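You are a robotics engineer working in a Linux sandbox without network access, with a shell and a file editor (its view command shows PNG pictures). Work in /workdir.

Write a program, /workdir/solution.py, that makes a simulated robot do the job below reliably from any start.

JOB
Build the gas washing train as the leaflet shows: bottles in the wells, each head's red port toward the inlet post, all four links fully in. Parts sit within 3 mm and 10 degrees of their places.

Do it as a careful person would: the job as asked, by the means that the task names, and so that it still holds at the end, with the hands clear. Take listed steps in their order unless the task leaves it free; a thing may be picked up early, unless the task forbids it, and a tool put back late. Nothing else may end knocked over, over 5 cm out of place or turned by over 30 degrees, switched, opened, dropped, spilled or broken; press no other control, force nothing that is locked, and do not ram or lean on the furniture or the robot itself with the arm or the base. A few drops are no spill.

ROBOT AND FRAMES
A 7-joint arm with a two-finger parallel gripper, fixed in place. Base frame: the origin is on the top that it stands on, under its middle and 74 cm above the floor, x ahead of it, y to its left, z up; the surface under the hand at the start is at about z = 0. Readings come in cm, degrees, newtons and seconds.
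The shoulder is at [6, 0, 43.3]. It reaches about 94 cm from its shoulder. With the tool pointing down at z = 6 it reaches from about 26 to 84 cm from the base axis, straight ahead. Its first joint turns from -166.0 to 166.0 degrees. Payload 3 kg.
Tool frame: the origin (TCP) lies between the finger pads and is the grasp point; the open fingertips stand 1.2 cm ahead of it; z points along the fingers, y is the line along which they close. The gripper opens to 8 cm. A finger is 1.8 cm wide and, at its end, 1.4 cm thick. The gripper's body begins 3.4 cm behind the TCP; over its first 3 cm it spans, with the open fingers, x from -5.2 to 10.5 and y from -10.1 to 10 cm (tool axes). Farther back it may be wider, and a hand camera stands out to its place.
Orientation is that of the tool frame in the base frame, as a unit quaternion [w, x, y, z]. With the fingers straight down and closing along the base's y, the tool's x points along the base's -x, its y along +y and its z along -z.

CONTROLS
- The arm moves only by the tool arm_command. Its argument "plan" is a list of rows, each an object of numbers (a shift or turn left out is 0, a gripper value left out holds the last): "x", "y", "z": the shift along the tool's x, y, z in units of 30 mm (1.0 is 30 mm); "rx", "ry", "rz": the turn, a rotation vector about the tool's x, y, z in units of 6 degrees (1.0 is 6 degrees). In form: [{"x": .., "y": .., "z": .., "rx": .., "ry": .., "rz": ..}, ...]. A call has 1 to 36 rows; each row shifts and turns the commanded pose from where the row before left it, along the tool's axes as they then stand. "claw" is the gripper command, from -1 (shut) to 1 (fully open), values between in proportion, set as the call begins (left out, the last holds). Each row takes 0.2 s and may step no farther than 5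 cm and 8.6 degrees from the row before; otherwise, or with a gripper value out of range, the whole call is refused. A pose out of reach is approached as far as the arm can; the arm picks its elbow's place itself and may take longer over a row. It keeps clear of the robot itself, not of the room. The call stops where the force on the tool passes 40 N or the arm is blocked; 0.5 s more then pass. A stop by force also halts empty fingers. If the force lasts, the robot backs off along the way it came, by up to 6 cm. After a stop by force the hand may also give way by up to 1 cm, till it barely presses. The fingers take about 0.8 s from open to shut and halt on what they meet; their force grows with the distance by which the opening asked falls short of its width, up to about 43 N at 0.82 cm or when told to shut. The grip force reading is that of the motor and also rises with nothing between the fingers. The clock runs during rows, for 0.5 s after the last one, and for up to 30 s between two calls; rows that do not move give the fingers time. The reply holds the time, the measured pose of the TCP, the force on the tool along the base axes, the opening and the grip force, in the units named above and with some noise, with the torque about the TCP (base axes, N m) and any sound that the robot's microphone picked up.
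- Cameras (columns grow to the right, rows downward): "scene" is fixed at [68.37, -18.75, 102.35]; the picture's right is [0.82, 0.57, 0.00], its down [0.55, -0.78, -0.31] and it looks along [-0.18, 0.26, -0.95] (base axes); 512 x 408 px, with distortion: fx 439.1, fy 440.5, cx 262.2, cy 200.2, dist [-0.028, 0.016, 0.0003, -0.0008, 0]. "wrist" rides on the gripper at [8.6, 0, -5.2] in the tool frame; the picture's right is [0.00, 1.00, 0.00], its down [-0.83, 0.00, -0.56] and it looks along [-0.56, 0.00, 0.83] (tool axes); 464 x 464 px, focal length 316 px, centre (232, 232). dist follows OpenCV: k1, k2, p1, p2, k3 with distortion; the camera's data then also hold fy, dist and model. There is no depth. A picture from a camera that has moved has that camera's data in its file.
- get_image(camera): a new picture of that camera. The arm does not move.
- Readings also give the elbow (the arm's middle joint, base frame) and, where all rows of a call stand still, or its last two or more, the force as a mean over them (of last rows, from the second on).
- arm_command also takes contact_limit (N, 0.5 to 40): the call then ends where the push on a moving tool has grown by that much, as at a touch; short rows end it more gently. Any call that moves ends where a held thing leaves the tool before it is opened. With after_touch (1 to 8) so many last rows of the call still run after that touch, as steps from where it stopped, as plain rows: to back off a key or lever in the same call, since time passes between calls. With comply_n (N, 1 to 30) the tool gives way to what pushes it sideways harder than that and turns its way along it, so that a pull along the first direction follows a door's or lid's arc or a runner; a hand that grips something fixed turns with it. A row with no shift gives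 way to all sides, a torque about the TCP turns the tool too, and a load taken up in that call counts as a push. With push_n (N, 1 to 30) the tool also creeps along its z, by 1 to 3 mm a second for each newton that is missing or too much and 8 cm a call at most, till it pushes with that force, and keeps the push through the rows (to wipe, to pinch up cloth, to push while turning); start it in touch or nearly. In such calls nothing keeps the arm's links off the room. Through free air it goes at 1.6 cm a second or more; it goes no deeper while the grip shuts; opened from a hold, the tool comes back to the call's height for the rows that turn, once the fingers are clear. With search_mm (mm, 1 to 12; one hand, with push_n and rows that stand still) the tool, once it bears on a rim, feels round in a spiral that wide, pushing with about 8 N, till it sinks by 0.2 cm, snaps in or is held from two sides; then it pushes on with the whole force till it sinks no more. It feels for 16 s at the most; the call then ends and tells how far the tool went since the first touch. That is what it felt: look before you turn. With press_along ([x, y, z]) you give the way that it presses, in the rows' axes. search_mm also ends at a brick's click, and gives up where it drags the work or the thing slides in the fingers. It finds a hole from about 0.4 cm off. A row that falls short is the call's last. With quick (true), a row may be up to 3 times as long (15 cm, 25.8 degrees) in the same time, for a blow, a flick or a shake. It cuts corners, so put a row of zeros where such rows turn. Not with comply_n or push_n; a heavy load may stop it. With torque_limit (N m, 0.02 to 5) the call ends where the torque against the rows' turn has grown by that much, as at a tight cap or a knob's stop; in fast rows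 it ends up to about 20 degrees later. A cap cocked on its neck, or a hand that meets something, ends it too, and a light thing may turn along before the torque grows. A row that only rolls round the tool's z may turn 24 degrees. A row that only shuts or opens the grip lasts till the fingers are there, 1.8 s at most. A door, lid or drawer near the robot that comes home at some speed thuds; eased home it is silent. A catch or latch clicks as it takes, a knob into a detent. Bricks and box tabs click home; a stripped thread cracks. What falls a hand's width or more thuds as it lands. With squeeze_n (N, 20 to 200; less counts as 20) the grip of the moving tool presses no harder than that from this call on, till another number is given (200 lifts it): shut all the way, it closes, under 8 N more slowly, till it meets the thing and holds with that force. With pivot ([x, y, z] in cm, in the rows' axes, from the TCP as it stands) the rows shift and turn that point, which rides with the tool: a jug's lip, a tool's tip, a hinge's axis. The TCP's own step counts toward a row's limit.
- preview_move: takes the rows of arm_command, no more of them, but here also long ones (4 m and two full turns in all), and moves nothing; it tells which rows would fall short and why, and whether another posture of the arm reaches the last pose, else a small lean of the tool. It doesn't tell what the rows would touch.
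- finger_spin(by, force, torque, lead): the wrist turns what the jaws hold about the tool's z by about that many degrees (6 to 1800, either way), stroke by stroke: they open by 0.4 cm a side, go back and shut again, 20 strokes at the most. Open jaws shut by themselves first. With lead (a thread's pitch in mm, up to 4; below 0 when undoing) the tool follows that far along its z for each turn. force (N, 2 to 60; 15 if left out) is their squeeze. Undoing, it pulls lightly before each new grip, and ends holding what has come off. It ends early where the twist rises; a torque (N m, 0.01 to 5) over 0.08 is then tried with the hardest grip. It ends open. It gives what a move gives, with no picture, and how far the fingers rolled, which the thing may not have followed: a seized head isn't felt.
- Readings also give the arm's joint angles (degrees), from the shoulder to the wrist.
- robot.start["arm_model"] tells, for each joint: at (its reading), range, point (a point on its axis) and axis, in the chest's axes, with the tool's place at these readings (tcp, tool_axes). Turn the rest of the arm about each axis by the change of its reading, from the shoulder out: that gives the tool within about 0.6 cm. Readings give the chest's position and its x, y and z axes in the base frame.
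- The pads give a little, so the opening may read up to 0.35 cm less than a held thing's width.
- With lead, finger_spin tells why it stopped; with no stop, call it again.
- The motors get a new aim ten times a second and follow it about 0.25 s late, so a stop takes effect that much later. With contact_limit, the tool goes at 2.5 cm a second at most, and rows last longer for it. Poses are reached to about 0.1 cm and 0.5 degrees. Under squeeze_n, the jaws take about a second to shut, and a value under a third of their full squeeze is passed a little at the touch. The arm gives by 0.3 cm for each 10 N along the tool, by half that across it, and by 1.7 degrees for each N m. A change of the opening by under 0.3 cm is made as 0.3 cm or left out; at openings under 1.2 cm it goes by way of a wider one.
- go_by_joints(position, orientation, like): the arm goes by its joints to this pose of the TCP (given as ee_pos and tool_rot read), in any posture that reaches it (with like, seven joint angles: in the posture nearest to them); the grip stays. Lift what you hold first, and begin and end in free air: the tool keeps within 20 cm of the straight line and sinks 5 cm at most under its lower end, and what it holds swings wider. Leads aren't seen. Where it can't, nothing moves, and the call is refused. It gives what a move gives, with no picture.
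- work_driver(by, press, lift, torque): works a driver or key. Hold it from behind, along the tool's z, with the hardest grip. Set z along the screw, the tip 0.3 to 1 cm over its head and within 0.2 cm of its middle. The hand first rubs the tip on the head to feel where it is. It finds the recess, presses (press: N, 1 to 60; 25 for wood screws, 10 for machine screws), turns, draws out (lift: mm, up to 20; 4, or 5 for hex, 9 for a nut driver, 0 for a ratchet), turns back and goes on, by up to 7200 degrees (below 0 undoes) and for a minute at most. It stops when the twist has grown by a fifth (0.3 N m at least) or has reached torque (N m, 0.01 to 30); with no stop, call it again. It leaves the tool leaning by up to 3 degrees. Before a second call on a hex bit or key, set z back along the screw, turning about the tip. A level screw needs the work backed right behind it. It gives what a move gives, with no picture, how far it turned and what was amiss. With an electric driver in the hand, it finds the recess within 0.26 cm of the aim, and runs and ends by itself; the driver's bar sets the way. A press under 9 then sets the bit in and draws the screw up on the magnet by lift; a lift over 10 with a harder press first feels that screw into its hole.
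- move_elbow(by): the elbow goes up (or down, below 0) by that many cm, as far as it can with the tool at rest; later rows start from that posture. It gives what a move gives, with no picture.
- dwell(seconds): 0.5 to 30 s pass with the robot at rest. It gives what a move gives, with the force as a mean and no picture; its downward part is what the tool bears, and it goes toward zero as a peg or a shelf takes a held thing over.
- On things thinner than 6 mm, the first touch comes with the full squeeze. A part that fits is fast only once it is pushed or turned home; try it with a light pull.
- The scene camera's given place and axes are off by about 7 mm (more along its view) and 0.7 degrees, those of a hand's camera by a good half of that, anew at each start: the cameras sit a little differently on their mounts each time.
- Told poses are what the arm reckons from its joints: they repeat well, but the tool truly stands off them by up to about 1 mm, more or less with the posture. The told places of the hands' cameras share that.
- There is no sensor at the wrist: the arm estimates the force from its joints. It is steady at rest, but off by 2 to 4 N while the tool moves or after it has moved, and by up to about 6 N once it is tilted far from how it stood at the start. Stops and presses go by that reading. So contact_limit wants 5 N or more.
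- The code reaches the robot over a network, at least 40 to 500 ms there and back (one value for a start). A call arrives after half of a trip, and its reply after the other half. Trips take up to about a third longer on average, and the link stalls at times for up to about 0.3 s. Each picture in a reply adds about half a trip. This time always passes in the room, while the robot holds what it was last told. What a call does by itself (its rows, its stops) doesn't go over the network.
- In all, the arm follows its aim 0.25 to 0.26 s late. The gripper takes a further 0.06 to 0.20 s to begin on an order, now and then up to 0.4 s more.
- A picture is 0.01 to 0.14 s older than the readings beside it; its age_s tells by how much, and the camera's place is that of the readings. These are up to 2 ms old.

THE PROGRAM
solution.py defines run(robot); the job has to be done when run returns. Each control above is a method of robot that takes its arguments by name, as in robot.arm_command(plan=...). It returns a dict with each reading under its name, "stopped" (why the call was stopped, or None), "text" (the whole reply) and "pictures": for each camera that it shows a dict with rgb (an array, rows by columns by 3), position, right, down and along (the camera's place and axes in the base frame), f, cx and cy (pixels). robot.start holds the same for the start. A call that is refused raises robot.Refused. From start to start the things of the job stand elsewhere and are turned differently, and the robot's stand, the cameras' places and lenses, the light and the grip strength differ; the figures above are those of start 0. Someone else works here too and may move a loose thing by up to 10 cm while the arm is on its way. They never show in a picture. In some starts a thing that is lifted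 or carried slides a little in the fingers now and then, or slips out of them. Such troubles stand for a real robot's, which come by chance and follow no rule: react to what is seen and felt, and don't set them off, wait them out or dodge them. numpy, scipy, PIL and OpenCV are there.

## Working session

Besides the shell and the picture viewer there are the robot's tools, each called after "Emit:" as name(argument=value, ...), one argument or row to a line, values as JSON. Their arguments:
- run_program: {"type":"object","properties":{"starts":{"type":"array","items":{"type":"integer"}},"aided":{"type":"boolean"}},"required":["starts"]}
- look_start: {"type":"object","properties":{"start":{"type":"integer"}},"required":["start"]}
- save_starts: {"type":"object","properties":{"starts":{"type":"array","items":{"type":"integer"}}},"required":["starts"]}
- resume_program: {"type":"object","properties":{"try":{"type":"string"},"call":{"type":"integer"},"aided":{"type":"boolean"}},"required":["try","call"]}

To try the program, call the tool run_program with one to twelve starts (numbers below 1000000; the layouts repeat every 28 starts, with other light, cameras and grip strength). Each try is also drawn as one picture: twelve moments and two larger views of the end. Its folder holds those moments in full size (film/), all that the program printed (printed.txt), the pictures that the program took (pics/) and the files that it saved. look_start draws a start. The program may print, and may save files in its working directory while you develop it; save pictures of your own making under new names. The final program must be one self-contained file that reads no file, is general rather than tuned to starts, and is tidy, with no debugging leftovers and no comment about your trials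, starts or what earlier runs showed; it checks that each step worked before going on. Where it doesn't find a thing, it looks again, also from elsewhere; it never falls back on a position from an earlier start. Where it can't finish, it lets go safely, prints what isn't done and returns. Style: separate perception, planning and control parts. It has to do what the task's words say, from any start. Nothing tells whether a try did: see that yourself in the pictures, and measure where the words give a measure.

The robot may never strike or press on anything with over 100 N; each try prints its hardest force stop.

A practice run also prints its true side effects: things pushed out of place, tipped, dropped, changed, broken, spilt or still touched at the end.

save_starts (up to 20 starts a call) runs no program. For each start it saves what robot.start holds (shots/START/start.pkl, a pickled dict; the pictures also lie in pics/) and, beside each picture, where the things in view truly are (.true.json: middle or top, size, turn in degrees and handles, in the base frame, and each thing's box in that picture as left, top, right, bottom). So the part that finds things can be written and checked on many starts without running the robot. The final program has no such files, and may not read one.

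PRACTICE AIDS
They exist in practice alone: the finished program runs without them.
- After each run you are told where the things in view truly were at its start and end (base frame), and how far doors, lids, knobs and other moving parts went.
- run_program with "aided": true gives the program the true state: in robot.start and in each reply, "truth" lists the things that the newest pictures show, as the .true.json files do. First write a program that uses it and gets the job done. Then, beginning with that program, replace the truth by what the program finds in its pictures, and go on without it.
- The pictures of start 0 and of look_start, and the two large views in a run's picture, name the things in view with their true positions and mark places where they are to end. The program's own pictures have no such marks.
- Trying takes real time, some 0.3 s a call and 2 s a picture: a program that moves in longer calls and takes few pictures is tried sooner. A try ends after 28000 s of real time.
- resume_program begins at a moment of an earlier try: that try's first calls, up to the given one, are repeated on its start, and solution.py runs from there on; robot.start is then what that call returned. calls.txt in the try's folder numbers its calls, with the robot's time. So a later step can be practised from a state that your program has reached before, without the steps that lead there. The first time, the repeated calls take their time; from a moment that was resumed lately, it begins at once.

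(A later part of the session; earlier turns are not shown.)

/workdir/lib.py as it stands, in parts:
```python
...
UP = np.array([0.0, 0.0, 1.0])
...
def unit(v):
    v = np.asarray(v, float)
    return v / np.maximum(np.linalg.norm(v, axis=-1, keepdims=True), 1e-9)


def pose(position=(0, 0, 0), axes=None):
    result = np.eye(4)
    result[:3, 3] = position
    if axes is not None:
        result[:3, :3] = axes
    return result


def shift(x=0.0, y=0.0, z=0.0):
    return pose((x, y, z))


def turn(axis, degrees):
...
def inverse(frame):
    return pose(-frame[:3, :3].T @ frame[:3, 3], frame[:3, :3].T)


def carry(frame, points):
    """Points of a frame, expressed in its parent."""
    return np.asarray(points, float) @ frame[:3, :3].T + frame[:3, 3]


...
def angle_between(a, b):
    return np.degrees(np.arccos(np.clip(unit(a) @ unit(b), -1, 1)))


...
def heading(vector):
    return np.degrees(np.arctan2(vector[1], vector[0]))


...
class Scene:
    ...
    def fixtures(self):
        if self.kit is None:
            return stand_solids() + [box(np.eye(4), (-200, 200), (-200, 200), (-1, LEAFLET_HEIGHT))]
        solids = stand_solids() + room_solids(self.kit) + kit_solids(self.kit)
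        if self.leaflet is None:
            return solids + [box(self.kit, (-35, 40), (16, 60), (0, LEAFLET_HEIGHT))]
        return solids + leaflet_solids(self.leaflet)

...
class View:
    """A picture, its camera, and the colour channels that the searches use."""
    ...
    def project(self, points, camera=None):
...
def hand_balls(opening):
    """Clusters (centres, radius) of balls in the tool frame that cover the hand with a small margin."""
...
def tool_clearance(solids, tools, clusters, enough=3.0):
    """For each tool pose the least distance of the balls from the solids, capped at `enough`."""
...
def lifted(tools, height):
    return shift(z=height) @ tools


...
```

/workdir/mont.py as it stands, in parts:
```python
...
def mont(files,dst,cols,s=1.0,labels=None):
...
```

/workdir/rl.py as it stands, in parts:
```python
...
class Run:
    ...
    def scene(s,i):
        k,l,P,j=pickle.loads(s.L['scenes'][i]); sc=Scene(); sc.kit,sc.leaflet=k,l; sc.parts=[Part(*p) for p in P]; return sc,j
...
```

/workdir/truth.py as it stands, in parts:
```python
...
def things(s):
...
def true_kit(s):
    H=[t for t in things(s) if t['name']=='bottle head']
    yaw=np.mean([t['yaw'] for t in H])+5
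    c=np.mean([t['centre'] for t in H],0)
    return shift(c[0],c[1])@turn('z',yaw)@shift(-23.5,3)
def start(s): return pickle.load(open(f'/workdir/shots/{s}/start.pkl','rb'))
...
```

```bash
cd /workdir; cat src/d1_arm.py src/d2_look.py src/d3_work.py
```

```text
# ======================================================================================
# Control
# ======================================================================================


class Arm:
    """The robot's commands, in terms of base-frame poses."""

    def __init__(self, robot):
        self.robot = robot
        self.kinematics = Kinematics(robot.start)
        self.router = Router(self.kinematics)
        self.read(robot.start)
        self.aim, self.shut = self.pose, False

    def read(self, reply):
        w, x, y, z = reply["tool_rot"]
        self.pose = pose(reply["ee_pos"], Rotation.from_quat([x, y, z, w]).as_matrix())
        self.joints = np.array(reply["joint angles"], float)
        self.force = np.array(reply["wrist_force"], float)
        self.width, self.stopped = reply["width"], reply["stopped"]
        return reply

    def swing(self, joints, splits=2):
        """Goes to a posture by the joints; with a load, in short swings. Tells whether the robot accepted them."""
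        if np.abs(joints - self.joints)[:6].max() > (45 if self.shut else 90):
            return self.swing((self.joints + joints) / 2, splits) and self.swing(joints, splits)
        target = self.kinematics.forward(joints)[0][0]
        x, y, z, w = Rotation.from_matrix(target[:3, :3]).as_quat().tolist()
        try:
            self.read(self.robot.go_by_joints(position=target[:3, 3].tolist(), orientation=[w, x, y, z],
                                              like=joints.tolist()))
        except self.robot.Refused:
            return splits > 0 and self.swing((self.joints + joints) / 2, splits - 1) and self.swing(joints, splits - 1)
        self.aim = self.pose if self.stopped else target
        if self.stopped:
            raise Trouble(f"a move was stopped: {self.stopped}")
        return True

    def travel(self, solids, joints, balls):
        """Goes to a posture on a clear way. Tells whether it got there."""
        for refused in range(8):
            stops = next(itertools.islice(self.router.routes(solids, self.joints, joints, balls), refused, None), None)
            if stops is None:
                break
            if all(self.swing(stop) for stop in stops):
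                return True
        return False

    def rows(self, first, last, step):
        spin = Rotation.from_matrix(first[:3, :3].T @ last[:3, :3]).as_rotvec(degrees=True)
        way = last[:3, 3] - first[:3, 3]
        count = max(1, int(np.ceil(max(np.linalg.norm(way) / step, np.linalg.norm(spin) / 6))))
        rows = []
        for i in range(count):
            axes = first[:3, :3] @ Rotation.from_rotvec(spin * i / count, degrees=True).as_matrix()
            values = np.r_[axes.T @ way / 3, spin / 6] / count
            rows.append(dict(zip(("x", "y", "z", "rx", "ry", "rz"), values.tolist())))
        return rows

    def line(self, *legs, **options):
        """Moves straight through (pose, cm per row) legs. Tells whether it got to the end."""
        rows, last = [], self.aim
        for target, step in legs:
            rows += self.rows(last, target, step)
            last = target
        for first in range(0, len(rows), 36):
            self.read(self.robot.arm_command(plan=rows[first:first + 36], **options))
            if self.stopped:
                self.aim = self.pose
                return False
        self.aim = last
        return True

    def feel_for_hole(self):
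        """Feels round in a small spiral, pushing down lightly, till the held part sinks in."""
        down = (-self.pose[2, :3]).tolist()
        self.read(self.robot.arm_command(plan=[{}] * 5, push_n=8, search_mm=4, press_along=down))
        self.aim = pose(self.pose[:3, 3], self.aim[:3, :3])

    def claw(self, opening):
        """Sets the opening; 0 grips with the full force."""
        self.shut = opening == 0
        rows = 2 + int(abs(self.width - opening) / 2.5)
        self.read(self.robot.arm_command(plan=[{}] * rows, claw=min(opening, 8.0) / 4 - 1))

    def picture(self, camera):
        return self.robot.get_image(camera=camera)["pictures"][camera]



# Where the hand's camera stands and what it aims at, in the kit's frame; for some, the way the fingers face.
OVERVIEW = (((-20, -6, 43), (-28, -4, 0)), ((-4, -12, 43), (-5, -5, 0)), ((15, -10, 43), (17, -5, 0)))
CALIBRATION = (((0, -22, 25), (-2, -6, 4), 90), ((-6, -7, 27), (-7, -7, 5), 180), ((-10, -7, 27), (-8, -7, 5), 0))
SURVEY = (((-22, -20, 40), (-27, -18, 0)), ((-24, 6, 40), (-26, 9, 0)), ((-3, 8, 40), (-3, 14, 0)),
          ((13, 2, 32), (14, 4, 3)), ((24, 11, 37), (27, 12, 0)), ((27, 0, 34), (25, 0, 0)),
          ((22, -22, 36), (27, -17, 0)))
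OUTSKIRTS = tuple(((x * 0.85, min(y * 0.8, 12), 38), (x, y, 0)) for x, y in (
    (-42, -12), (-42, 12), (-25, 26), (25, 24), (40, 10), (40, -14), (14, -28), (-14, -28)))
AUDIT = (((-9, -17, 29), (-4, 0, 12)), ((3, -7, 33), (1, 0, 12)), ((14, -17, 29), (6, 0, 12)))
# The same in the base frame, for when the kit has not been found.
SEARCH = (((38, -8, 45), (45, -20, 0)), ((50, 0, 45), (72, 0, 0)), ((38, 8, 45), (45, 20, 0)))


class Lookout:
    """Takes the hand's camera round and keeps the scene up to date."""

    def __init__(self, arm, scene):
        self.arm, self.scene = arm, scene
        self.camera = HandCamera(arm.robot.start["pictures"]["wrist"], arm.pose)
        self.evidence = {}  # for each part, the views taken since it last moved
        self.studied = []  # points that close-ups were taken of
        self.lost_near = None

    def look(self):
        return self.camera.view(self.arm.picture("wrist"), self.arm.pose[:3, 3], self.arm.width)

    def look_from(self, sights, facings=range(0, 360, 30)):
        """A list with the view from the best of the sights (eye, target, cost); empty if none can be had."""
        solids, balls = self.scene.solids(), hand_balls(self.arm.width)
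        for joints in itertools.islice(self.arm.router.viewpoints(solids, self.arm.joints, balls, sights, facings), 4):
            if self.arm.travel(solids, joints, balls):
                return [self.look()]
        return []

    def tour(self, kit, stations):
        views = []
        for eye, target, *facing in stations:
            eye, target = carry(kit, eye), carry(kit, target)
            outward = unit(eye * [1, 1, 0])
            sights = [(eye + a * outward + b * UP, target, (abs(a) + b) / 8) for a, b in (
                (0, 0), (-6, 0), (6, 0), (0, 5), (-13, 0))]
            facings = [heading(kit[:3, 0]) + f + d for f in facing for d in (0, -30, 30)] or range(0, 360, 30)
            views += self.look_from(sights, facings)
        return views

    def close_ups(self, point):
        """Views of a point from three sides."""
        views, screens = [], self.scene.screens()
        self.studied.append(point)
        for bearing in heading(point) + np.array([180, 60, -60]):
            eyes = [(point + distance * (turn("z", bearing + aside) @ turn("y", slant))[:3, 2],
                     abs(aside) / 50 + abs(slant - 35) / 25 + (distance - 21) / 6)
                    for aside in (0, -40, 40) for slant in (35, 18) for distance in (21, 27)]
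            views += self.look_from([(eye, point, cost + 3 * any(s.hides(eye, point) for s in screens))
                                     for eye, cost in eyes])
        return views

    def find_bench(self):
        """Finds the kit, the error of the camera's mount and the leaflet. Returns the views taken."""
        scene, views = self.scene, []
        for bearing in (0, 45, -45, 0):
            score, kit = find_kit(views + [View(self.arm.picture("scene"))])
            if score > 0.3:
                scene.kit = kit
                views = self.tour(kit, OVERVIEW)
                score, kit = find_kit(views)
            if score > 0.3:
                scene.kit = kit
                views += self.tour(kit, CALIBRATION + SURVEY)
                scene.kit, self.camera.error = calibrate(views, kit)
                if scene.kit is not None:
                    scene.leaflet = find_leaflet(views, scene.kit)
                    return views
            scene.kit = None
            views = self.tour(turn("z", bearing), SEARCH)
        raise Trouble("the kit was not found")

    def forget(self, part):
        self.scene.parts.remove(part)
        self.evidence.pop(part, None)
        self.lost_near = part.mark

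    def register(self, views):
        """Adds the parts that the views show to the scene. Returns them and the blue spots left unexplained."""
        scene = self.scene
        for part in scene.parts[:]:
            if part not in self.evidence or self.evidence[part] is not views:
                if sum(is_gone(part, view, scene.screens()) for view in views) > 1:
                    self.forget(part)
        sites = [site for site in scene.head_sites()
                 if all(np.linalg.norm(head.mark - site[:3, 3]) > 2 for head in scene.of_kind("head"))]
        heads = [find_head(views, site, scene.screens()) for site in sites if "head" in scene.missing()]
        found = [Part("head", frame, level=True) for frame in heads if frame is not None]
        scene.parts += found
        blue, spots = find_blue_parts(views, scene)
        for part in blue:
            settle(part, views, scene)
        scene.parts += blue
        for part in found + blue:
            part.seated, self.evidence[part] = scene.seat_of(part) is not None, views
        return found + blue, spots

    def is_news(self, point):
        return self.scene.is_near(point) and all(np.linalg.norm(point - seen) > 3.5 for seen in self.studied)

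    def take_stock(self, views, stations):
        """Looks on until all parts are known. Parts that lie, and unclear spots, get close-ups."""
        scene, stations, self.studied = self.scene, list(stations), []
        while True:
            found, spots = self.register(views)
            lying = [part for part in found if not part.upright and self.is_news(part.mark)]
            leads = [point for point in (spot.at_height(2.5) for spot in spots) if self.is_news(point)]
            if lying:
                for part in lying:
                    self.forget(part)
                    views += self.close_ups(part.mark)
            elif not scene.missing():
                return
            elif leads and len(self.studied) < 6:
                views += self.close_ups(leads[0])
            elif stations:
                views += self.tour(scene.kit, stations[:3])
                del stations[:3]
            else:
                return

    def survey(self):
        """Brings the scene up to date after something has changed, starting where it happened."""
        kit, stations = self.scene.kit, OVERVIEW + SURVEY + AUDIT[::2]
        if self.lost_near is not None:
            stations = sorted(stations, key=lambda s: np.linalg.norm((carry(kit, s[1]) - self.lost_near)[:2]))
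        self.take_stock(self.tour(kit, stations[:3]), [*stations[3:], *OUTSKIRTS])

    def check_surroundings(self, view, point, held=None):
        """Raises Trouble if the view shows that something has been moved near the point."""
        scene = self.scene
        for part in scene.parts:
            if part is not held and not part.seated and is_gone(part, view, scene.screens()):
                self.forget(part)
                raise Trouble(f"a {part.kind} is no longer where it was")
        for spot in strange_spots(view, scene):
            places = spot.at_height(np.array([2.5, BOARD_TOP + BAND_Z]))
            if np.linalg.norm((places - point)[:, :2], axis=1).min() < 13 and self.is_news(places[0]):
                self.lost_near = places[0]
                self.studied.append(places[0])
                raise Trouble("something unknown is in the way")

    def confirm(self, part, view):
        """Refines a part's pose with a new view. Raises Trouble if the part isn't there."""
        screens = self.scene.screens(without=[part])
        frame = find_again(part, view, screens)
        if frame is None or np.linalg.norm(Part(part.kind, frame).mark - part.mark) > 0.6:
            self.forget(part)
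            raise Trouble(f"a {part.kind} is not where it should be")
        if part.level:
            part.pose = frame
        else:
            self.evidence[part] = self.evidence[part] + [view]
            part.pose = fit_part(part.kind, self.evidence[part], part.pose, screens, FREE, (0.25, 0.12))[0]

    def find_seat(self, move, view):
        """The pose that a part has to end in, from where the view shows the well, the bottle or the ports."""
        scene, kind, frame = self.scene, move.part.kind, move.place.frame
        screens = scene.screens(without=[move.part])
        index = scene.seat_of(Part(kind, frame))
        if kind == "bottle":
            rim = moved(frame, (BLOCK_TOP - WELL_FLOOR) * UP)[:3, 3]
            seen = locate_well([view], rim, screens)
            return frame if seen is None or np.linalg.norm(seen - rim) > 0.3 else moved(frame, seen - rim)
        if kind == "head":
            bottle = scene.seated_at("bottle", index)
            self.confirm(bottle, view)
            return moved(frame, (bottle.pose[:3, 3] - frame[:3, 3]) * [1, 1, 0])
        ports = []
        for place, red in ((index - 1, False), (index, True)):
            top = scene.seated_at("head", place).pose if place >= 0 else scene.kit @ shift(POST_X, 0, TRAIN_TOP)
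            port = carry(top, (-PORT_OFFSET if red else PORT_OFFSET, 0, 0))
            seen = locate_port([view], port, red, screens)
            ports.append(port if seen is None or np.linalg.norm(seen - port) > 0.35 else seen)
        line = (ports[1] - ports[0]) * np.sign((ports[1] - ports[0]) @ frame[:3, 0])
        return shift(*np.mean(ports, 0)[:2], frame[2, 3]) @ turn("z", heading(line))

    def audit(self):
        """Looks at the finished train; forgets the parts that aren't in their seats."""
        views = self.tour(self.scene.kit, AUDIT)
        for part in self.scene.parts[:]:
            frame, (mark, _) = fit_part(part.kind, views, part.pose, self.scene.screens(without=[part]), SNUG)
            seen = Part(part.kind, frame)
            if mark < 0.3 or self.scene.seat_of(seen) is None or abs(seen.mark[2] - part.mark[2]) > 0.25:
                self.forget(part)


ENTRY = {"bottle": BLOCK_TOP - WELL_FLOOR, "head": 1.3, "link": PORT_DEPTH}  # how deep a part goes into its seat
MOST_TROUBLES = 6


class Builder:
    """Carries the moves out and checks each step."""

    def __init__(self, robot):
        self.arm, self.scene = Arm(robot), Scene()
        self.lookout = Lookout(self.arm, self.scene)
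        self.planner = Planner(self.arm.router, self.scene)
        self.held, self.grasp = None, None

    def glide(self, *tools):
        """Moves through free air, along straight lines."""
        if not self.arm.line(*[(tool, 2.0) for tool in tools]):
            self.check_hold()
            raise Trouble(f"a move was stopped: {self.arm.stopped}")

    def lower(self, *tools):
        """Moves down along straight lines, feeling for anything in the way."""
        if not self.arm.line(*[(tool, 0.5) for tool in tools], contact_limit=8):
            self.check_hold()
            raise Trouble("something was touched on the way down")

    def check_hold(self):
        """Raises Trouble if the part has left the fingers."""
        if self.held is not None and abs(self.arm.width - self.grasp.width + 0.05) > 0.45:
            part, self.held = self.held, None
            part.pose = self.arm.pose @ inverse(self.grasp.hold)
            self.lookout.forget(part)
            raise Trouble(f"the {part.kind} is not in the fingers")

    def hover(self, visit, grasp):
        """Brings the hand over a place."""
        balls = hand_balls(grasp.opening) + (load_balls(self.held.kind, inverse(grasp.hold)) if self.held else [])
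        try:
            if not self.arm.travel(self.scene.solids(without=[self.held]), visit.joints, balls):
                raise Trouble("no clear way was found")
        finally:
            self.check_hold()
        return self.arm.aim

    def pick(self, move):
        arm, part, grasp = self.arm, move.part, move.grasp
        part.moves += 1
        hold = inverse(part.pose) @ move.pick.frame @ grasp.hold
        arm.claw(grasp.opening)
        top = self.hover(move.pick, grasp)
        view = self.lookout.look()
        self.lookout.confirm(part, view)
        self.lookout.check_surroundings(view, part.mark)
        self.lower(lifted(part.pose @ hold, STRAIGHT[part.kind]), lifted(part.pose @ hold, 3.5))
        self.lookout.confirm(part, self.lookout.look())
        tool = part.pose @ hold
        self.glide(lifted(tool, 3.0))
        if not arm.line((tool, 0.5), contact_limit=7):
            if arm.pose[2, 3] - tool[2, 3] > 0.35:
                self.lookout.forget(part)
                raise Trouble(f"the fingers met something above the {part.kind}")
            self.glide(lifted(arm.pose, 0.1))
        arm.claw(0)
        self.held, self.grasp = part, replace(grasp, hold=grasp.hold @ inverse(tool) @ arm.pose)
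        self.check_hold()
        self.glide(lifted(arm.aim, STRAIGHT[part.kind]), top)
        self.check_hold()

    def look_at_load(self):
        """Measures how the part sits in the fingers. Returns the view."""
        view, part = self.lookout.look(), self.held
        frame = fit_held(part.kind, view, view.tool @ inverse(self.grasp.hold))
        if frame is not None:
            self.grasp = replace(self.grasp, hold=inverse(frame) @ view.tool)
        part.pose = view.tool @ inverse(self.grasp.hold)
        return view

    def tool_for(self, frame):
        """The tool's pose that puts the held part at a frame."""
        return frame @ self.grasp.hold

    def push_home(self, goal):
        """Lowers the held part into its seat. Tells whether it is all the way in."""
        arm, tool = self.arm, self.tool_for(goal)
        for feel in (True, False):
            arm.line((moved(arm.aim, (tool[2, 3] - 0.7 - arm.aim[2, 3]) * UP), 0.5), contact_limit=8)
            self.check_hold()
            if arm.pose[2, 3] - tool[2, 3] < 0.3:
                return True
            if feel:
                arm.feel_for_hole()
        return False

    def seat(self, move):
        """Puts the held part into the train."""
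        kind = move.part.kind
        top = self.hover(move.place, self.grasp)
        for _ in range(3):
            view = self.look_at_load()
            self.lookout.check_surroundings(view, move.place.frame[:3, 3], move.part)
            goal = self.lookout.find_seat(move, view)
            if kind == "head":  # its dip tube is off the middle and goes in first
                entry = self.tool_for(goal @ shift(x=0.6))
                self.lower(lifted(entry, STRAIGHT[kind]))
                if not self.arm.line((lifted(entry, 5.0), 0.5), contact_limit=7):
                    self.glide(lifted(entry, STRAIGHT[kind]), top)
                    continue
            else:
                self.lower(lifted(self.tool_for(goal), STRAIGHT[kind]))
            self.lower(lifted(self.tool_for(goal), ENTRY[kind] + 1.2))
            self.look_at_load()
            self.lower(lifted(self.tool_for(goal), ENTRY[kind] + 0.7))
            if self.push_home(goal):
                return self.release(goal, top)
            self.glide(lifted(self.arm.aim, STRAIGHT[kind] - ENTRY[kind]), top)
        raise Trouble(f"the {kind} did not go in")

    def park(self, visit):
        """Sets the held part down at a spare place."""
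        top = self.hover(visit, self.grasp)
        self.lookout.check_surroundings(self.look_at_load(), visit.frame[:3, 3], self.held)
        self.lower(lifted(self.tool_for(visit.frame), STRAIGHT[self.held.kind]))
        self.look_at_load()
        tool = self.tool_for(visit.frame)
        self.lower(lifted(tool, STRAIGHT[self.held.kind] - 1.5))
        self.arm.line((lifted(tool, 0.5), 0.5), (lifted(tool, -0.15), 0.1), contact_limit=6)
        self.check_hold()
        if self.arm.pose[2, 3] - tool[2, 3] > 0.4:
            raise Trouble("something is in the way at the spare place")
        self.release(visit.frame, top)

    def release(self, frame, top):
        """Lets go of the part, backs off and checks that it stays where it was put."""
        part, self.held = self.held, None
        part.pose, part.level = frame, True
        self.arm.claw(self.grasp.opening)
        self.glide(lifted(self.arm.aim, STRAIGHT[part.kind]), top)
        self.lookout.confirm(part, self.lookout.look())
        part.seated = self.scene.seat_of(part) is not None
        if part.kind == "bottle" and not part.upright:
            part.pose = frame_along(part.pose[:3, 3], part.pose[:3, 2])

    def rise(self):
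        """Takes the hand up, out from among the parts."""
        balls = hand_balls(self.arm.width)
        if self.held is not None:
            balls += load_balls(self.held.kind, inverse(self.grasp.hold))
        for tool in self.planner.escape(self.arm.pose, self.arm.joints, balls, self.held):
            self.arm.line((tool, 1.5))

    def make_safe(self):
        """Empties the hand, if need be at a spare place, and takes it up."""
        for _ in range(3):
            try:
                if self.held is None:
                    break
                self.rise()
                visit = self.planner.refuge(self.held, self.grasp, self.arm.joints)
                if visit is not None:
                    self.park(visit)
            except Trouble as trouble:
                print(f"{trouble}; trying again")
        if self.held is not None:
            self.arm.line((lifted(self.arm.aim, -25), 0.5), contact_limit=6)
            self.lookout.forget(self.held)
            self.held = None
        if self.arm.shut:
            self.arm.claw(self.grasp.opening)
        self.rise()

    def step(self):
        """Makes the next move. Tells whether the job is done."""
        if not any(self.scene.open_seats(kind) for kind in STAGES):
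            self.lookout.audit()
            if any(self.scene.open_seats(kind) for kind in STAGES):
                raise Trouble("the train is not as it should be")
            return True
        move = self.planner.next_move(self.arm.joints)
        if move is None:
            for part in self.scene.parts[:]:
                if not part.seated:
                    self.lookout.forget(part)
            raise Trouble("no way was found to go on")
        self.pick(move)
        if move.seats:
            self.seat(move)
        else:
            self.park(move.place)
        return False

    def build(self):
        """Works until the job is done or too much has gone wrong. Tells whether it is done."""
        for _ in range(MOST_TROUBLES):
            try:
                if self.scene.kit is None:
                    self.lookout.take_stock(self.lookout.find_bench(), OUTSKIRTS)
                else:
                    self.lookout.survey()
                while not self.step():
                    pass
                return True
            except Trouble as trouble:
                print(f"{trouble}; looking again")
                self.make_safe()
        return False


def run(robot):
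    builder = Builder(robot)
    if builder.build():
        print("The gas washing train is built.")
    elif builder.scene.kit is None:
        print("Nothing is done: the kit was not found.")
    else:
        print("Not done:", ", ".join(f"{kind} {index + 1}" for kind in STAGES for index in builder.scene.open_seats(kind)))
```

```bash
cd /workdir; cat dev.py; echo ------; cat rl.py; echo ------; cat t6.py; echo -----; cat truth.py; echo ----; cat lg.sh; cat build.py; cat ed.py; cat summ.py; ls runs shots scenes
```

```text
# ---- development logging
import pickle as _pk, time as _tm, traceback as _tb
np.set_printoptions(precision=2,suppress=True,linewidth=200)
_L={'views':[],'events':[],'scenes':[]}; _out=open('dev.txt','w'); _B={}
def _log(*a): print('%6.1f'%_B.get('t',0),'#%d'%_B.get('n',0),*a,file=_out,flush=True)
def _kit(p): return (inverse(_B['b'].scene.kit)@p) if _B['b'].scene.kit is not None else p
def _d(p): q=_kit(p); return '(%.2f %.2f %.2f t%.1f y%.1f)'%(*q[:3,3],angle_between(q[:3,2],UP),heading(q[:3,0]))
def _wrap(cls,name,before=None,after=None):
    f=getattr(cls,name) if cls else globals()[name]
    def g(*a,**k):
        if before: before(*a,**k)
        r=f(*a,**k)
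        if after: after(r,*a,**k)
        return r
    if cls: setattr(cls,name,g)
    else: globals()[name]=g
def _read(r,self,reply):
    _B['t']=reply['time_s']; _B['n']=_B.get('n',-1)+1
    if reply.get('stopped'): _log('  stop:',reply['stopped'][:90],'F',reply['wrist_force'],'w',reply['width'])
_wrap(Arm,'read',after=_read)
_pic=Arm.picture
def _picture(self,camera):
    r=self.robot.get_image(camera=camera); _B['n']+=1; _B['truth']=r.get('truth'); return r['pictures'][camera]
Arm.picture=_picture
def _view(v,self,picture,position,opening):
    v.index=len(_L['views']); _L['views'].append((dict(picture),np.array(position),opening,_B.get('truth')))
_wrap(HandCamera,'view',after=_view)
_MID={'link':2.25,'bottle':4.3,'head':-4.5}; _NM={'link':'tube link','bottle':'gas washing bottle','head':'bottle head'}
def _err(kind,frame):
    T=[t for t in (_B.get('truth') or []) if t['name']==_NM[kind]]
    if not T: return ''
    c=carry(frame,[0,0,_MID[kind]]); t=min(T,key=lambda t:np.linalg.norm(c-t['centre']))
    return 'ERR%s tt%s'%(c-t['centre'],t['tilt'])
def _stock(r,self,*a):
    _log('STOCK',len(_L['views']),'views; missing',self.scene.missing())
    for p in self.scene.parts:
        if not p.seated: _log('   ',p.kind,_d(p.pose),'level' if p.level else '')
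_wrap(Lookout,'take_stock',after=_stock)
def _next0(self,j): _L['scenes'].append(_pk.dumps((self.scene.kit,self.scene.leaflet,[(p.kind,p.pose,p.level,p.seated,p.moves) for p in self.scene.parts],j))); _B['c']=_tm.process_time()
def _next(m,self,j):
    if m is None: return _log('MOVE none')
    ln=lambda v: angle_between((v.frame@m.grasp.hold)[:3,2],-UP)
    _log('MOVE %d'%(len(_L['scenes'])-1),m.part.kind,_d(m.part.pose),'SEAT' if m.seats else 'PARK',_d(m.place.frame),'w%.1f lean %.0f/%.0f cost %.1f %.1f %.1f cpu %.0f'%(m.grasp.width,ln(m.pick),ln(m.place),m.grasp.cost,m.pick.cost,m.place.cost,_tm.process_time()-_B['c']))
_wrap(Planner,'next_move',_next0,_next)
_conf=Lookout.confirm
def _confirm(self,part,view):
    f,sh=fit_part(part.kind,[view],part.pose,self.scene.screens(without=[part]),LEVEL); old=part.mark
    _L['events'].append(('confirm',view.index,part.kind,part.pose,f))
    _log('  confirm v%d'%view.index,part.kind,sh,'d',Part(part.kind,f).mark-old,_d(f),_err(part.kind,f))
    return _conf(self,part,view)
Lookout.confirm=_confirm
def _held(r,kind,view,frame):
    _L['events'].append(('held',view.index,kind,frame,r))
    if r is None: return _log('  held v%d NONE'%view.index)
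    a,b=inverse(view.tool)@frame,inverse(view.tool)@r; m=b@inverse(a)
    _log('  held v%d'%view.index,agreement(kind,[view],r,[]),'d',m[:3,3],'rot',Rotation.from_matrix(m[:3,:3]).as_rotvec(degrees=True),_err(kind,r),'w',_B['b'].arm.width)
_wrap(None,'fit_held',after=_held)
_wrap(Lookout,'find_seat',after=lambda r,self,move,view:_log('  seat at',_d(r)))
_wrap(None,'locate_ring',after=lambda r,views,point,trace:_log('   ring',None if r is None else r-point))
_wrap(Builder,'push_home',after=lambda r,self,goal:_log('  home',r,'off',self.arm.pose[:3,3]-self.tool_for(goal)[:3,3],'F',self.arm.force))
_wrap(Arm,'feel_for_hole',after=lambda r,self:_log('  FEEL',self.pose[:3,3]))
_wrap(Lookout,'forget',before=lambda self,p:_log('  forget',p.kind,_d(p.pose)))
_ti=Trouble.__init__
def _trouble(self,*a): _log('TROUBLE',*a); Exception.__init__(self,*a)
Trouble.__init__=_trouble
_wrap(Builder,'build',before=lambda self:_B.update(b=self))
_run=run
def run(robot):
    go=robot.go_by_joints
    def go2(**k):
        was=_B['b'].arm.joints.round().astype(int).tolist(); like=np.array(k['like'])
        try: r=go(**k)
        except robot.Refused as e: _log('  REFUSED',was,'->',like.round().astype(int).tolist(),np.array(k['position']),str(e)[:60]); raise
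        if np.abs(like-r['joint angles']).max()>6: _log('  POSTURE',like.round().astype(int).tolist(),'got',np.round(r['joint angles']).astype(int).tolist())
        return r
    robot.go_by_joints=go2
    try: _run(robot)
    except Exception: _log(_tb.format_exc()); print(_tb.format_exc()[-600:])
    finally:
        b=_B['b']; _L['error']=b.lookout.camera.error; _L['kit']=b.scene.kit; _L['leaflet']=b.scene.leaflet; _L['mount']=b.lookout.camera.mount
        _L['start']={k:v for k,v in robot.start.items() if k!='pictures'}
        _pk.dump(_L,open('log.pkl','wb')); _log('END cpu %.0f'%_tm.process_time())
------
from draw import *
import glob
class Run:
    def __init__(s,name):
        s.dir=glob.glob(f'/workdir/runs/{name}*')[0] if not name.startswith('/') else name
        s.L=L=pickle.load(open(s.dir+'/log.pkl','rb')); s.cam=HandCamera.__new__(HandCamera); s.cam.mount=L['mount']; s.cam.error=L['error']
        s.K=Kinematics(L['start']); s.R=Router(s.K)
    def v(s,i):
        p,pos,w,t=s.L['views'][i]; v=s.cam.view(p,pos,w); v.rgb=p['rgb']; v.truth=t; v.index=i; return v
    def scene(s,i):
        k,l,P,j=pickle.loads(s.L['scenes'][i]); sc=Scene(); sc.kit,sc.leaflet=k,l; sc.parts=[Part(*p) for p in P]; return sc,j
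def show(ims,cols=2,scale=1.0): mont(ims,'v/a.png',cols,scale,None)
------
from truth import *
import sys,time
def desc(sc,p):
    q=inverse(sc.kit)@p
    return f"({q[0,3]:.1f},{q[1,3]:.1f},{q[2,3]:.1f})"
def lean(T): return angle_between(T[:3,2],-UP)
def sim(s,sc,verbose=True):
    K=Kinematics(start(s)); R=Router(K); P=Planner(R,sc); q=np.array(start(s)['joint angles'],float)
    n=0; t00=time.time()
    while any(sc.open_seats(k) for k in STAGES):
        t0=time.time(); m=P.next_move(q)
        if m is None: pickle.dump((sc,q),open(f'scenes/stuck{s}.pkl','wb')); print(s,'STUCK',[(p.kind,desc(sc,p.pose),round(p.tilt)) for p in sc.parts if not p.seated]); return False
        g=m.grasp; sol=sc.solids(without=[m.part]); hb=hand_balls(g.opening)
        r1=next(R.routes(sc.solids(),q,m.pick.joints,hb),None); r2=next(R.routes(sol,m.pick.joints,m.place.joints,hb+load_balls(m.part.kind,inverse(g.hold))),None)
        if verbose or r1 is None or r2 is None:
            print(s,m.part.kind,desc(sc,m.part.pose),'tilt%.0f'%m.part.tilt,'->','SEAT' if m.seats else 'park'+desc(sc,m.place.frame),'w%.1f'%g.width,
              'lean %.0f/%.0f'%(lean(m.pick.frame@g.hold),lean(m.place.frame@g.hold)),'cost %.1f %.1f %.1f'%(g.cost,m.pick.cost,m.place.cost),'routes',r1 and len(r1),r2 and len(r2),'%.1fs'%(time.time()-t0),flush=True)
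        p=m.part; p.pose=m.place.frame; p.moves+=1; p.seated=m.seats; q=m.place.joints; n+=1
        if p.kind=='bottle' and not p.upright: p.pose=frame_along(p.pose[:3,3],p.pose[:3,2])
    print(s,'done',n,'moves %.0fs'%(time.time()-t00)); return True
if __name__=='__main__':
    for s in map(int,sys.argv[1:]): sim(s,pickle.load(open(f'scenes/{s}.pkl','rb')))
-----
import json,pickle,numpy as np
from lib import *
def things(s):
    T={}
    for ss in (s%28,s%28+28):
      for c in('scene','wrist'):
        try: J=json.load(open(f'/workdir/shots/{ss}/pics/000_{c}.true.json'))['things']
        except FileNotFoundError: continue
        for t in J:
            if not any(k[0]==t['name'] and np.linalg.norm(np.subtract(k[1],t['centre']))<.5 for k in T): T[(t['name'],tuple(t['centre']))]=t
    return list(T.values())
def true_kit(s):
    H=[t for t in things(s) if t['name']=='bottle head']
    yaw=np.mean([t['yaw'] for t in H])+5
    c=np.mean([t['centre'] for t in H],0)
    return shift(c[0],c[1])@turn('z',yaw)@shift(-23.5,3)
def start(s): return pickle.load(open(f'/workdir/shots/{s}/start.pkl','rb'))
def survey(s,run='008'):
    f=f'/workdir/runs/{run}_start{s}/log.pkl'; L=pickle.load(open(f,'rb'))
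    st=start(s); w,x,y,z=st['tool_rot']; cam=HandCamera(st['pictures']['wrist'],pose(st['ee_pos'],Rotation.from_quat([x,y,z,w]).as_matrix()))
    V=[cam.view(p,T[:3,3],w) for p,T,w in L]
    k,cam.error=calibrate(V,find_kit(V)[1])
    V=[cam.view(p,T[:3,3],w) for p,T,w in L]
    for v,l in zip(V,L): v.rgb=l[0]['rgb']
    return k,V
np.set_printoptions(precision=2,suppress=True,linewidth=170)
----
#!/bin/bash
# short log: lg.sh run [from] [count]
grep -E "MOVE|TROUBLE|left the tool|STOCK|FEEL|NONE|home False|Error|blocked|passe|END" runs/$1/dev.txt | cut -c1-${W:-150} | tail -n +${2:-1} | head -${3:-40}
import glob,sys
files=sorted(glob.glob('/workdir/src/*.py'))
src=''.join(open(f).read() for f in files)
open('/workdir/lib.py','w').write(src)
extra=''.join('\n'+open(f).read() for f in sys.argv[1:])
open('/workdir/solution.py','w').write(src.rstrip('\n')+'\n'+extra)
def sub(f,a,b):
    f='/workdir/'+f; s=open(f).read(); assert s.count(a)==1,(f,a,s.count(a)); open(f,'w').write(s.replace(a,b))
def between(f,a,b,new):
    f='/workdir/'+f; s=open(f).read(); i=s.index(a); j=s.index(b,i+1) if b else len(s); open(f,'w').write(s[:i]+new+s[j:])
import json,pickle,numpy as np,sys
for s in range(30):
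    d=pickle.load(open(f'shots/{s}/start.pkl','rb'))
    T={}
    for c in('scene','wrist'):
        for t in json.load(open(f'shots/{s}/pics/000_{c}.true.json'))['things']:
            T[(t['name'],tuple(t['centre']))]=t
    print('==',s,d['ee_pos'],d['pictures']['scene']['position'])
    for n in sorted(set(k[0] for k in T)):
        print('  ',n[-12:],' | '.join(f"{t['centre']} y{t['yaw']:.0f}"+(f" TILT{t['tilt']}" if t['tilt'] else '') for k,t in T.items() if k[0]==n).replace(' ','',0))
runs:
002_start1
004_start0
005_start0
006_start0
007_start1
007_start11
007_start17
007_start7
008_start1
008_start11
008_start13
008_start17
008_start20
008_start23
008_start24
008_start6
008_start7
008_start9
009_start1
010_start22
011_start3
011_start4
012_start4
013_start4
014_start4
015_start0
015_start10
015_start12
015_start14
015_start15
015_start16
015_start18
015_start19
015_start2
015_start21
015_start5
015_start8
016_start10

scenes:
1.pkl
11.pkl
13.pkl
17.pkl
20.pkl
23.pkl
24.pkl
6.pkl
7.pkl
9.pkl
stuck1.pkl
stuck13.pkl
stuck17.pkl
stuck20.pkl
stuck23.pkl
stuck24.pkl
stuck7.pkl
stuck9.pkl

shots:
0
1
10
11
12
13
14
15
16
17
18
19
2
20
21
22
23
24
25
26
27
28
29
3
4
5
6
7
8
9
```

View /workdir/start0/pics/000_scene.png

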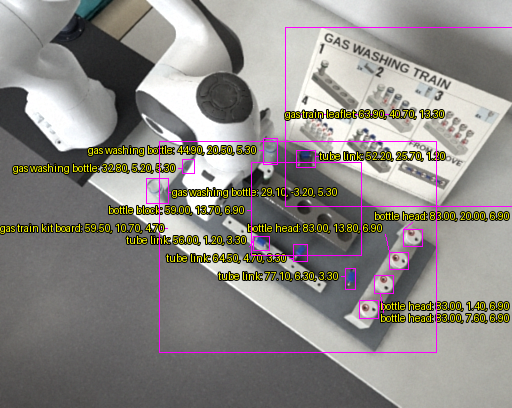

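```bash
cd /workdir; python3 build.py; cat > t12.py <<'E'
from truth import *
print([t for t in things(0) if t['name']=='tube link' and t['tilt']][0])
for s in range(28):
    k=true_kit(s); T=things(s)
    o=[]
    for t in T:
        if t['name'] in('tube link','gas washing bottle') and (t['tilt'] or (t['name']=='tube link' and t['centre'][2]<3.2)):
            c=carry(inverse(k),t['centre']); o.append(f"{t['name'][0]}({c[0]:.0f},{c[1]:.0f},{c[2]:.1f} t{t['tilt']:.0f} r{np.hypot(*t['centre'][:2]):.0f})")
    print(s,'yaw%.0f'%heading(k[:3,0]),len([t for t in T if t['name']=='tube link']),' '.join(o))
E
python3 t12.py
```

```text
{'name': 'tube link', 'centre': [52.2, 25.7, 1.2], 'size': [4.6, 1.3, 4.5], 'yaw': -145.0, 'tilt': 101, 'foot_top_z': [-0.1, 2.6], 'box': [296, 150, 315, 167]}
0 yaw0 4 t(-7,12,1.2 t101 r58)
1 yaw0 4 g(-36,6,1.6 t90 r27) g(-1,16,2.3 t80 r61) t(33,1,0.9 t90 r88)
2 yaw0 4 t(31,-13,1.7 t90 r85)
3 yaw-45 4 
4 yaw0 4 
5 yaw0 4 g(-36,-20,1.6 t90 r24) t(4,10,1.7 t90 r68)
6 yaw0 4 g(-14,17,1.6 t90 r52)
7 yaw-45 4 g(-36,-15,1.6 t90 r23) t(-12,-19,1.1 t101 r48)
8 yaw45 4 t(11,-18,0.9 t90 r72)
9 yaw45 4 t(-6,-18,1.2 t92 r54) t(-24,-16,1.7 t90 r36)
10 yaw0 4 t(6,-16,1.7 t90 r60)
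11 yaw45 4 g(-10,16,2.4 t78 r53) g(0,15,3.0 t69 r63) t(-3,-18,1.7 t90 r58)
12 yaw0 4 
13 yaw0 4 t(30,6,1.7 t90 r86)
14 yaw0 4 t(14,12,0.9 t90 r71)
15 yaw45 4 t(-24,-19,0.9 t91 r36) t(5,10,1.7 t90 r68)
16 yaw0 4 
17 yaw0 4 t(-16,-16,1.7 t90 r43) g(-36,5,1.6 t90 r30) t(29,-23,0.7 t90 r89)
18 yaw0 4 g(-22,16,2.1 t82 r44)
19 yaw45 4 
20 yaw0 4 t(14,-16,1.7 t90 r73) t(-16,-18,1.1 t102 r44)
21 yaw0 4 
22 yaw45 4 t(-13,-19,0.9 t90 r49)
23 yaw0 4 g(-36,9,1.6 t90 r29) t(20,13,1.3 t74 r82)
24 yaw0 4 g(-6,16,1.6 t89 r57) t(13,13,0.9 t90 r72)
25 yaw45 4 
26 yaw0 4 t(-1,10,1.7 t90 r63)
27 yaw-45 4 
```

```bash
cd /workdir; cat draw.py mont.py; cat > t13.py <<'E'
from draw import *
ims=[]
for s in (1,2,13,17):
    st=start(s); v=View(st['pictures']['scene']); k=true_kit(s)
    p=v.project(carry(k,[26,-3,3])).astype(int)
    im=np.asarray(st['pictures']['scene']['rgb']); im=cv2.copyMakeBorder(im,100,100,100,100,0)
    ims.append(cv2.resize(im[p[1]+10:p[1]+190,p[0]+10:p[0]+190],None,fx=2.8,fy=2.8,interpolation=cv2.INTER_CUBIC))
    print(s,k[:2,3])
mont(ims,'v/a.png',2,1.0,None)
for s in (1,13,17):
    sc=pickle.load(open(f'scenes/{s}.pkl','rb'))
    for p in sc.parts:
        if p.kind=='link' and not p.upright: print(s,p.level,(inverse(sc.kit)@p.pose)[:3].T.ravel())
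E
python3 t13.py
```

```text
from truth import *
from mont import mont
def crops(V,parts,points=None,n=6,size=220,cm=12):
    ims=[]
    for i,p in enumerate(parts):
        c=carry(p.pose,[0,0,{'link':2.25,'bottle':4.3,'head':-1}[p.kind]]) if points is None else points[i]
        row=[]
        for v in V:
            if v.shows(v.project(c)) and len(row)<n:
                q=v.project(c); z=size/(cm*v.scale(c)); M=np.array([[z,0,size/2-z*q[0]],[0,z,size/2-z*q[1]]])
                im=cv2.warpAffine(v.rgb[...,::-1].copy(),M,(size,size),flags=cv2.INTER_CUBIC)
                for o in part_outlines(p.kind,v,p.pose,.2,[]):
                    for x in o.pixels: cv2.circle(im,tuple(np.rint(x*z+M[:,2]).astype(int)),1,(0,0,255),-1)
                    for x in v.project(carry(p.pose,o.points)): cv2.circle(im,tuple(np.rint(x*z+M[:,2]).astype(int)),1,(0,255,0),-1)
                row.append(im)
        ims+=row+[np.zeros((size,size,3),np.uint8)]*(n-len(row))
    mont(ims,'v/a.png',n,1.0,None)
def wire(im,v,solids,z,col=(0,255,0)):
    for s in solids:
        if s.round: segs=[(a,b) for h in (-1,1) for C in [circle(s.half[0],24,(0,0,h*s.half[2]))] for a,b in zip(C,np.roll(C,1,0))]
        else:
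            C=np.array(list(itertools.product((-1,1),repeat=3)))
            segs=[(a*s.half,b*s.half) for a in C for b in C if np.abs(a-b).sum()==2]
        for a,b in segs:
            P=v.project(carry(s.frame,np.linspace(a,b,8)))
            for p,q in zip(P,P[1:]):
                if np.abs(np.r_[p,q]).max()<999: cv2.line(im,tuple(np.rint(p*z+z/2-.5).astype(int)),tuple(np.rint(q*z+z/2-.5).astype(int)),col,1,cv2.LINE_AA)
def big(v,z): return cv2.resize(v.rgb[...,::-1].copy(),None,fx=z,fy=z,interpolation=cv2.INTER_CUBIC)
import cv2,numpy as np,sys
def mont(files,dst,cols,s=1.0,labels=None):
    ims=[cv2.imread(f) if isinstance(f,str) else f for f in files]
    ims=[cv2.resize(i,None,fx=s,fy=s,interpolation=cv2.INTER_CUBIC) for i in ims]
    h=max(i.shape[0] for i in ims);w=max(i.shape[1] for i in ims)
    rows=(len(ims)+cols-1)//cols
    M=np.zeros((rows*h,cols*w,3),np.uint8)
    for k,i in enumerate(ims):
        r,c=divmod(k,cols);M[r*h:r*h+i.shape[0],c*w:c*w+i.shape[1]]=i
        if labels: cv2.putText(M,str(labels[k]),(c*w+4,r*h+18),0,0.6,(0,255,255),2)
    cv2.imwrite(dst,M)
if __name__=='__main__':
    mont(sys.argv[4:],sys.argv[1],int(sys.argv[2]),float(sys.argv[3]),[f.split('/')[-1][:-4] for f in sys.argv[4:]])
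1 [54.5 13.7]
2 [54.5  8.7]
13 [54.5  8.7]
17 [59.5 13.7]
1 False [-0.94  0.21  0.27  0.27 -0.01  0.96  0.2   0.98 -0.05 32.4  -1.36  1.01]
13 False [ 0.5  -0.77 -0.39  0.47 -0.14  0.87 -0.73 -0.62  0.29 31.57  7.21  0.99]
17 True [  0.66   0.75  -0.    -0.    -0.    -1.    -0.75   0.66   0.   -14.77 -17.63   1.64]
17 True [ -0.14   0.99  -0.    -0.    -0.    -1.    -0.99  -0.14   0.    31.44 -22.71   0.64]
```

View /workdir/v/a.png

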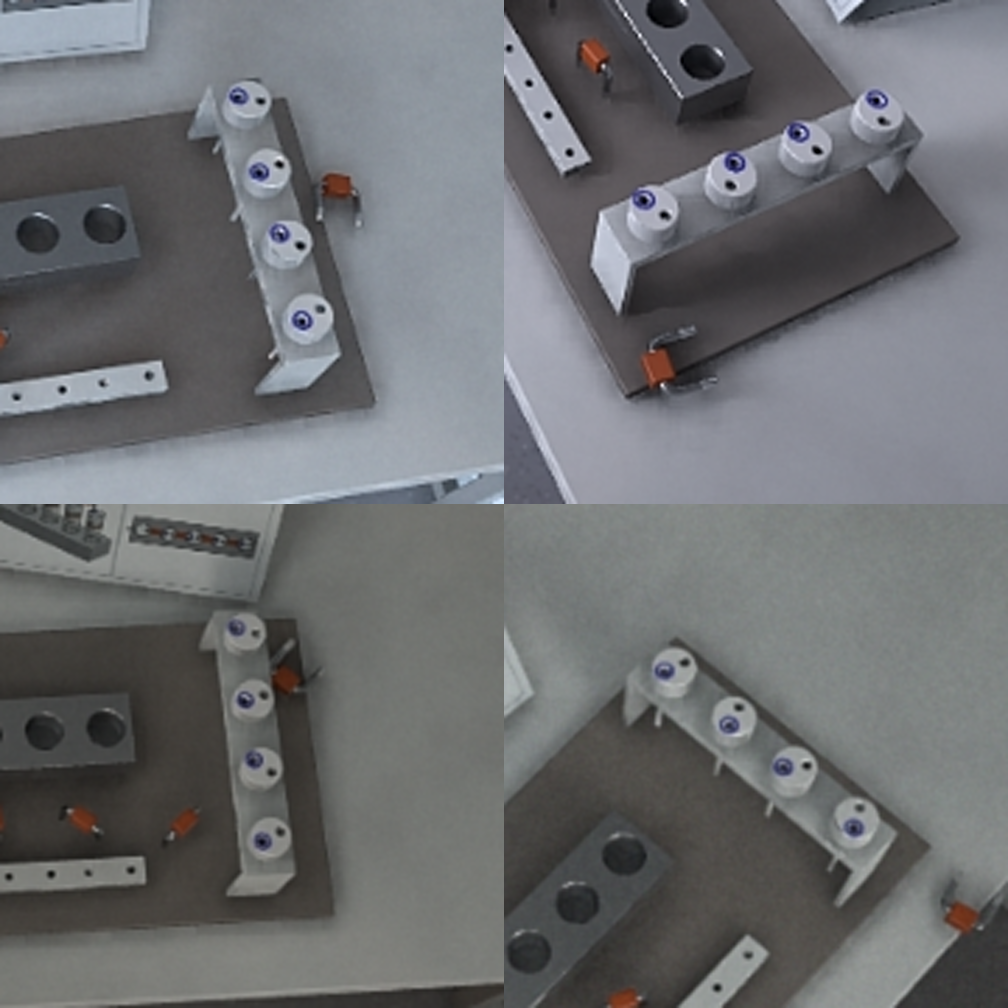

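```bash
cd /workdir; cat > t14.py <<'E'
from truth import *
from rl import Run
import time
for s in (1,2,13,17):
    print(s,[(t['centre'],t['yaw'],t['tilt'],t['foot_top_z']) for t in things(s) if t['name']=='tube link' and t['tilt']])
sc,_=Run('015_start2').scene(0)
for p in sc.parts:
    if p.kind=='link' and not p.upright: print(2,p.level,(inverse(sc.kit)@p.pose)[:3].T.ravel())
pickle.dump(sc,open('scenes/2.pkl','wb'))
for s in (0,5,8,10,12,14,15,16,18,19,21):
    sc,_=Run(f'015_start{s}').scene(0); pickle.dump(sc,open(f'scenes/{s}.pkl','wb'))
    for p in sc.parts:
        if p.kind=='link' and not p.upright: print(s,p.level,(inverse(sc.kit)@p.pose)[:3].T.ravel())
st=start(1); print(st['arm_model'])
E
python3 t14.py
```

```text
1 [([87.3, 14.5, 0.9], -11.0, 90, [-0.3, 2.0])]
2 [([85.2, -4.7, 1.7], -9.0, 90, [1.0, 2.3])]
13 [([84.4, 14.6, 1.7], -45.0, 90, [1.0, 2.3])]
17 [([43.1, -2.4, 1.7], -131.0, 90, [1.0, 2.3]), ([88.6, -9.2, 0.7], 101.0, 90, [0.0, 1.3])]
0 False [-0.81 -0.57  0.13  0.    0.22  0.98 -0.58  0.79 -0.17 -5.95 10.26  1.64]
5 True [-0.72 -0.69 -0.    0.   -0.   -1.    0.69 -0.72  0.    2.78 11.57  1.64]
8 False [  0.7   -0.67  -0.26   0.18  -0.19   0.97  -0.69  -0.72  -0.01  12.65 -16.46   0.93]
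10 True [  0.68   0.73  -0.    -0.    -0.    -1.    -0.73   0.68   0.     7.23 -17.65   1.64]
14 False [-0.4   0.87 -0.28 -0.09  0.26  0.96  0.91  0.41 -0.03 11.61 11.63  1.03]
15 True [-0.03 -1.   -0.    0.    0.   -1.    1.   -0.03  0.    2.27  9.93  1.64]
15 False [  0.94   0.28   0.2   -0.18  -0.09   0.98   0.29  -0.96  -0.03 -25.08 -17.01   0.95]
{'at': [55.29, -0.77, 0.89, 137.66, 0.02, 43.1, 56.23], 'range': [[-164.0, 164.0], [-99.0, 99.0], [-164.0, 164.0], [6.0, 174.0], [-164.0, 164.0], [-33.0, 179.0], [-209.0, 119.0]], 'point': [[6.0, 0.0, 0.0], [6.0, 0.0, 0.0], [5.76, -0.35, 31.6], [10.35, 6.5, 31.71], [28.31, 33.31, 9.32], [28.31, 33.31, 9.32], [33.21, 40.62, -1.38]], 'axis': [[0.0, 0.0, 1.0], [-0.8221, 0.5694, 0.0], [-0.0077, -0.0111, 0.9999], [-0.8308, 0.5565, -0.0002], [0.3805, 0.5678, -0.73], [-0.8307, 0.5567, 0.0], [0.0001, 0.0001, -1.0]], 'slides': [False, False, False, False, False, False, False], 'tcp': [33.21, 40.62, -11.38], 'tool_axes': [[-1.0, 0.0009, -0.0001], [0.0009, 1.0, 0.0001], [0.0001, 0.0001, -1.0]]}
```

```bash
cd /workdir; cat > t15.py <<'E'
from truth import *
import sys
rng=np.random.default_rng(0)
def flat(c,yaw,side,zdir=None):
    R=turn('z',yaw)@turn('x',90*side)
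    return pose(c)@R@shift(z=-2.25)
S=np.array([6,0,43.3])
def slack(T):
    z=T[:,:3,2]; p=T[:,:3,3]-21*z-S
    al=(p*z).sum(1); ra=np.linalg.norm(p-al[:,None]*z,axis=1)
    return 71.9-np.hypot(al,ra-8.8)
sites=[('legs',(0,0,z),(1,0,0),4.4) for z in (.5,1.5,2.4)]+[('top',(x,0,3.6),(0,0,1),1.78) for x in (0,-.4,.4)]+[('leg',(x,0,z),(1,0,0),.6) for x in (-1.9,1.9) for z in (.4,1.4)]+[('long',(x,0,1.9),(0,0,1),3.9) for x in (-1.9,1.9)]
for s in (1,2,13,17):
    sc=pickle.load(open(f'scenes/{s}.pkl','rb'))
    L=max((p for p in sc.parts if p.kind=='link' and not p.upright),key=lambda p:np.linalg.norm(p.mark))
    P=L.pose
    if s==13: P=flat([84.4,14.6,1.64],-45,1); 
    if s==13 and (P[:3,2]@L.pose[:3,2])<0: P=flat([84.4,14.6,1.64],-45,-1)
    fix=sc.fixtures(); fl=[x for x in fix if x.floor]; ot=[x for x in fix if not x.floor]
    for name,c,a,w in sites:
        N=40000; c=carry(P,c); a=P[:3,:3]@a
        y=unit(a*rng.choice([-1,1],(N,1))+rng.normal(0,1,(N,3))*[.22,.22,.15]); 
        z=unit(np.c_[rng.normal(0,.6,(N,2)),-np.ones(N)]); z=unit(z-(z*y).sum(1)[:,None]*y)
        T=np.tile(np.eye(4),(N,1,1)); T[:,:3,:3]=np.stack([np.cross(y,z),y,z],-1)
        off=np.c_[rng.uniform(-.7,.7,N),np.zeros(N),rng.uniform(.3,1.0,N)]
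        T[:,:3,3]=c-(T[:,:3,:3]@off[...,None])[...,0]
        mis=np.degrees(np.arccos(np.abs(y@a)))
        ok=(slack(T)>0.1)&(mis<30); T,mis=T[ok],mis[ok]
        hb=hand_balls(w+1.6)
        if len(T): ok=tool_clearance(fl,T,hb,.1)>0; T,mis=T[ok],mis[ok]
        if not len(T): print(s,name,'none'); continue
        r=tool_clearance(ot,T,hb,1.5); r0=r.copy()
        for h in (1,2,3.5,5,7,9): r=np.minimum(r,tool_clearance(ot,lifted(T,h),hb,1.5))
        i=np.argmax(np.minimum(r,.6)-mis/100)
        print(s,name,len(T),'static',(r0>0).sum(),'best %.2f'%r0.max(),'vertical',(r>0).sum(),'best %.2f mis %.0f lean %.0f slack %.1f'%(r[i],mis[i],angle_between(T[i,:3,2],-UP),slack(T)[i]),'minmis',mis[r>.1].min().round() if (r>.1).any() else None)
E
time python3 t15.py
```

```text
1 legs none
1 legs none
1 legs none
1 top 277 static 11 best 0.68 vertical 0 best -0.32 mis 9 lean 32 slack 1.3 minmis None
1 top 94 static 5 best 0.17 vertical 0 best -0.27 mis 9 lean 26 slack 0.1 minmis None
1 top 630 static 27 best 0.56 vertical 0 best -0.14 mis 10 lean 21 slack 0.1 minmis None
1 leg none
1 leg none
1 leg 25 static 0 best -0.35 vertical 0 best -1.27 mis 15 lean 30 slack 0.2 minmis None
1 leg 13 static 0 best -0.49 vertical 0 best -1.13 mis 19 lean 31 slack 0.7 minmis None
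1 long none
1 long 302 static 0 best -0.30 vertical 0 best -0.51 mis 2 lean 19 slack 1.2 minmis NoneTraceback (most recent call last):
  File "/workdir/t15.py", line 15, in <module>
    L=max((p for p in sc.parts if p.kind=='link' and not p.upright),key=lambda p:np.linalg.norm(p.mark))
ValueError: max() iterable argument is empty

real	0m1.367s
user	0m1.420s
sys	0m0.152s
```

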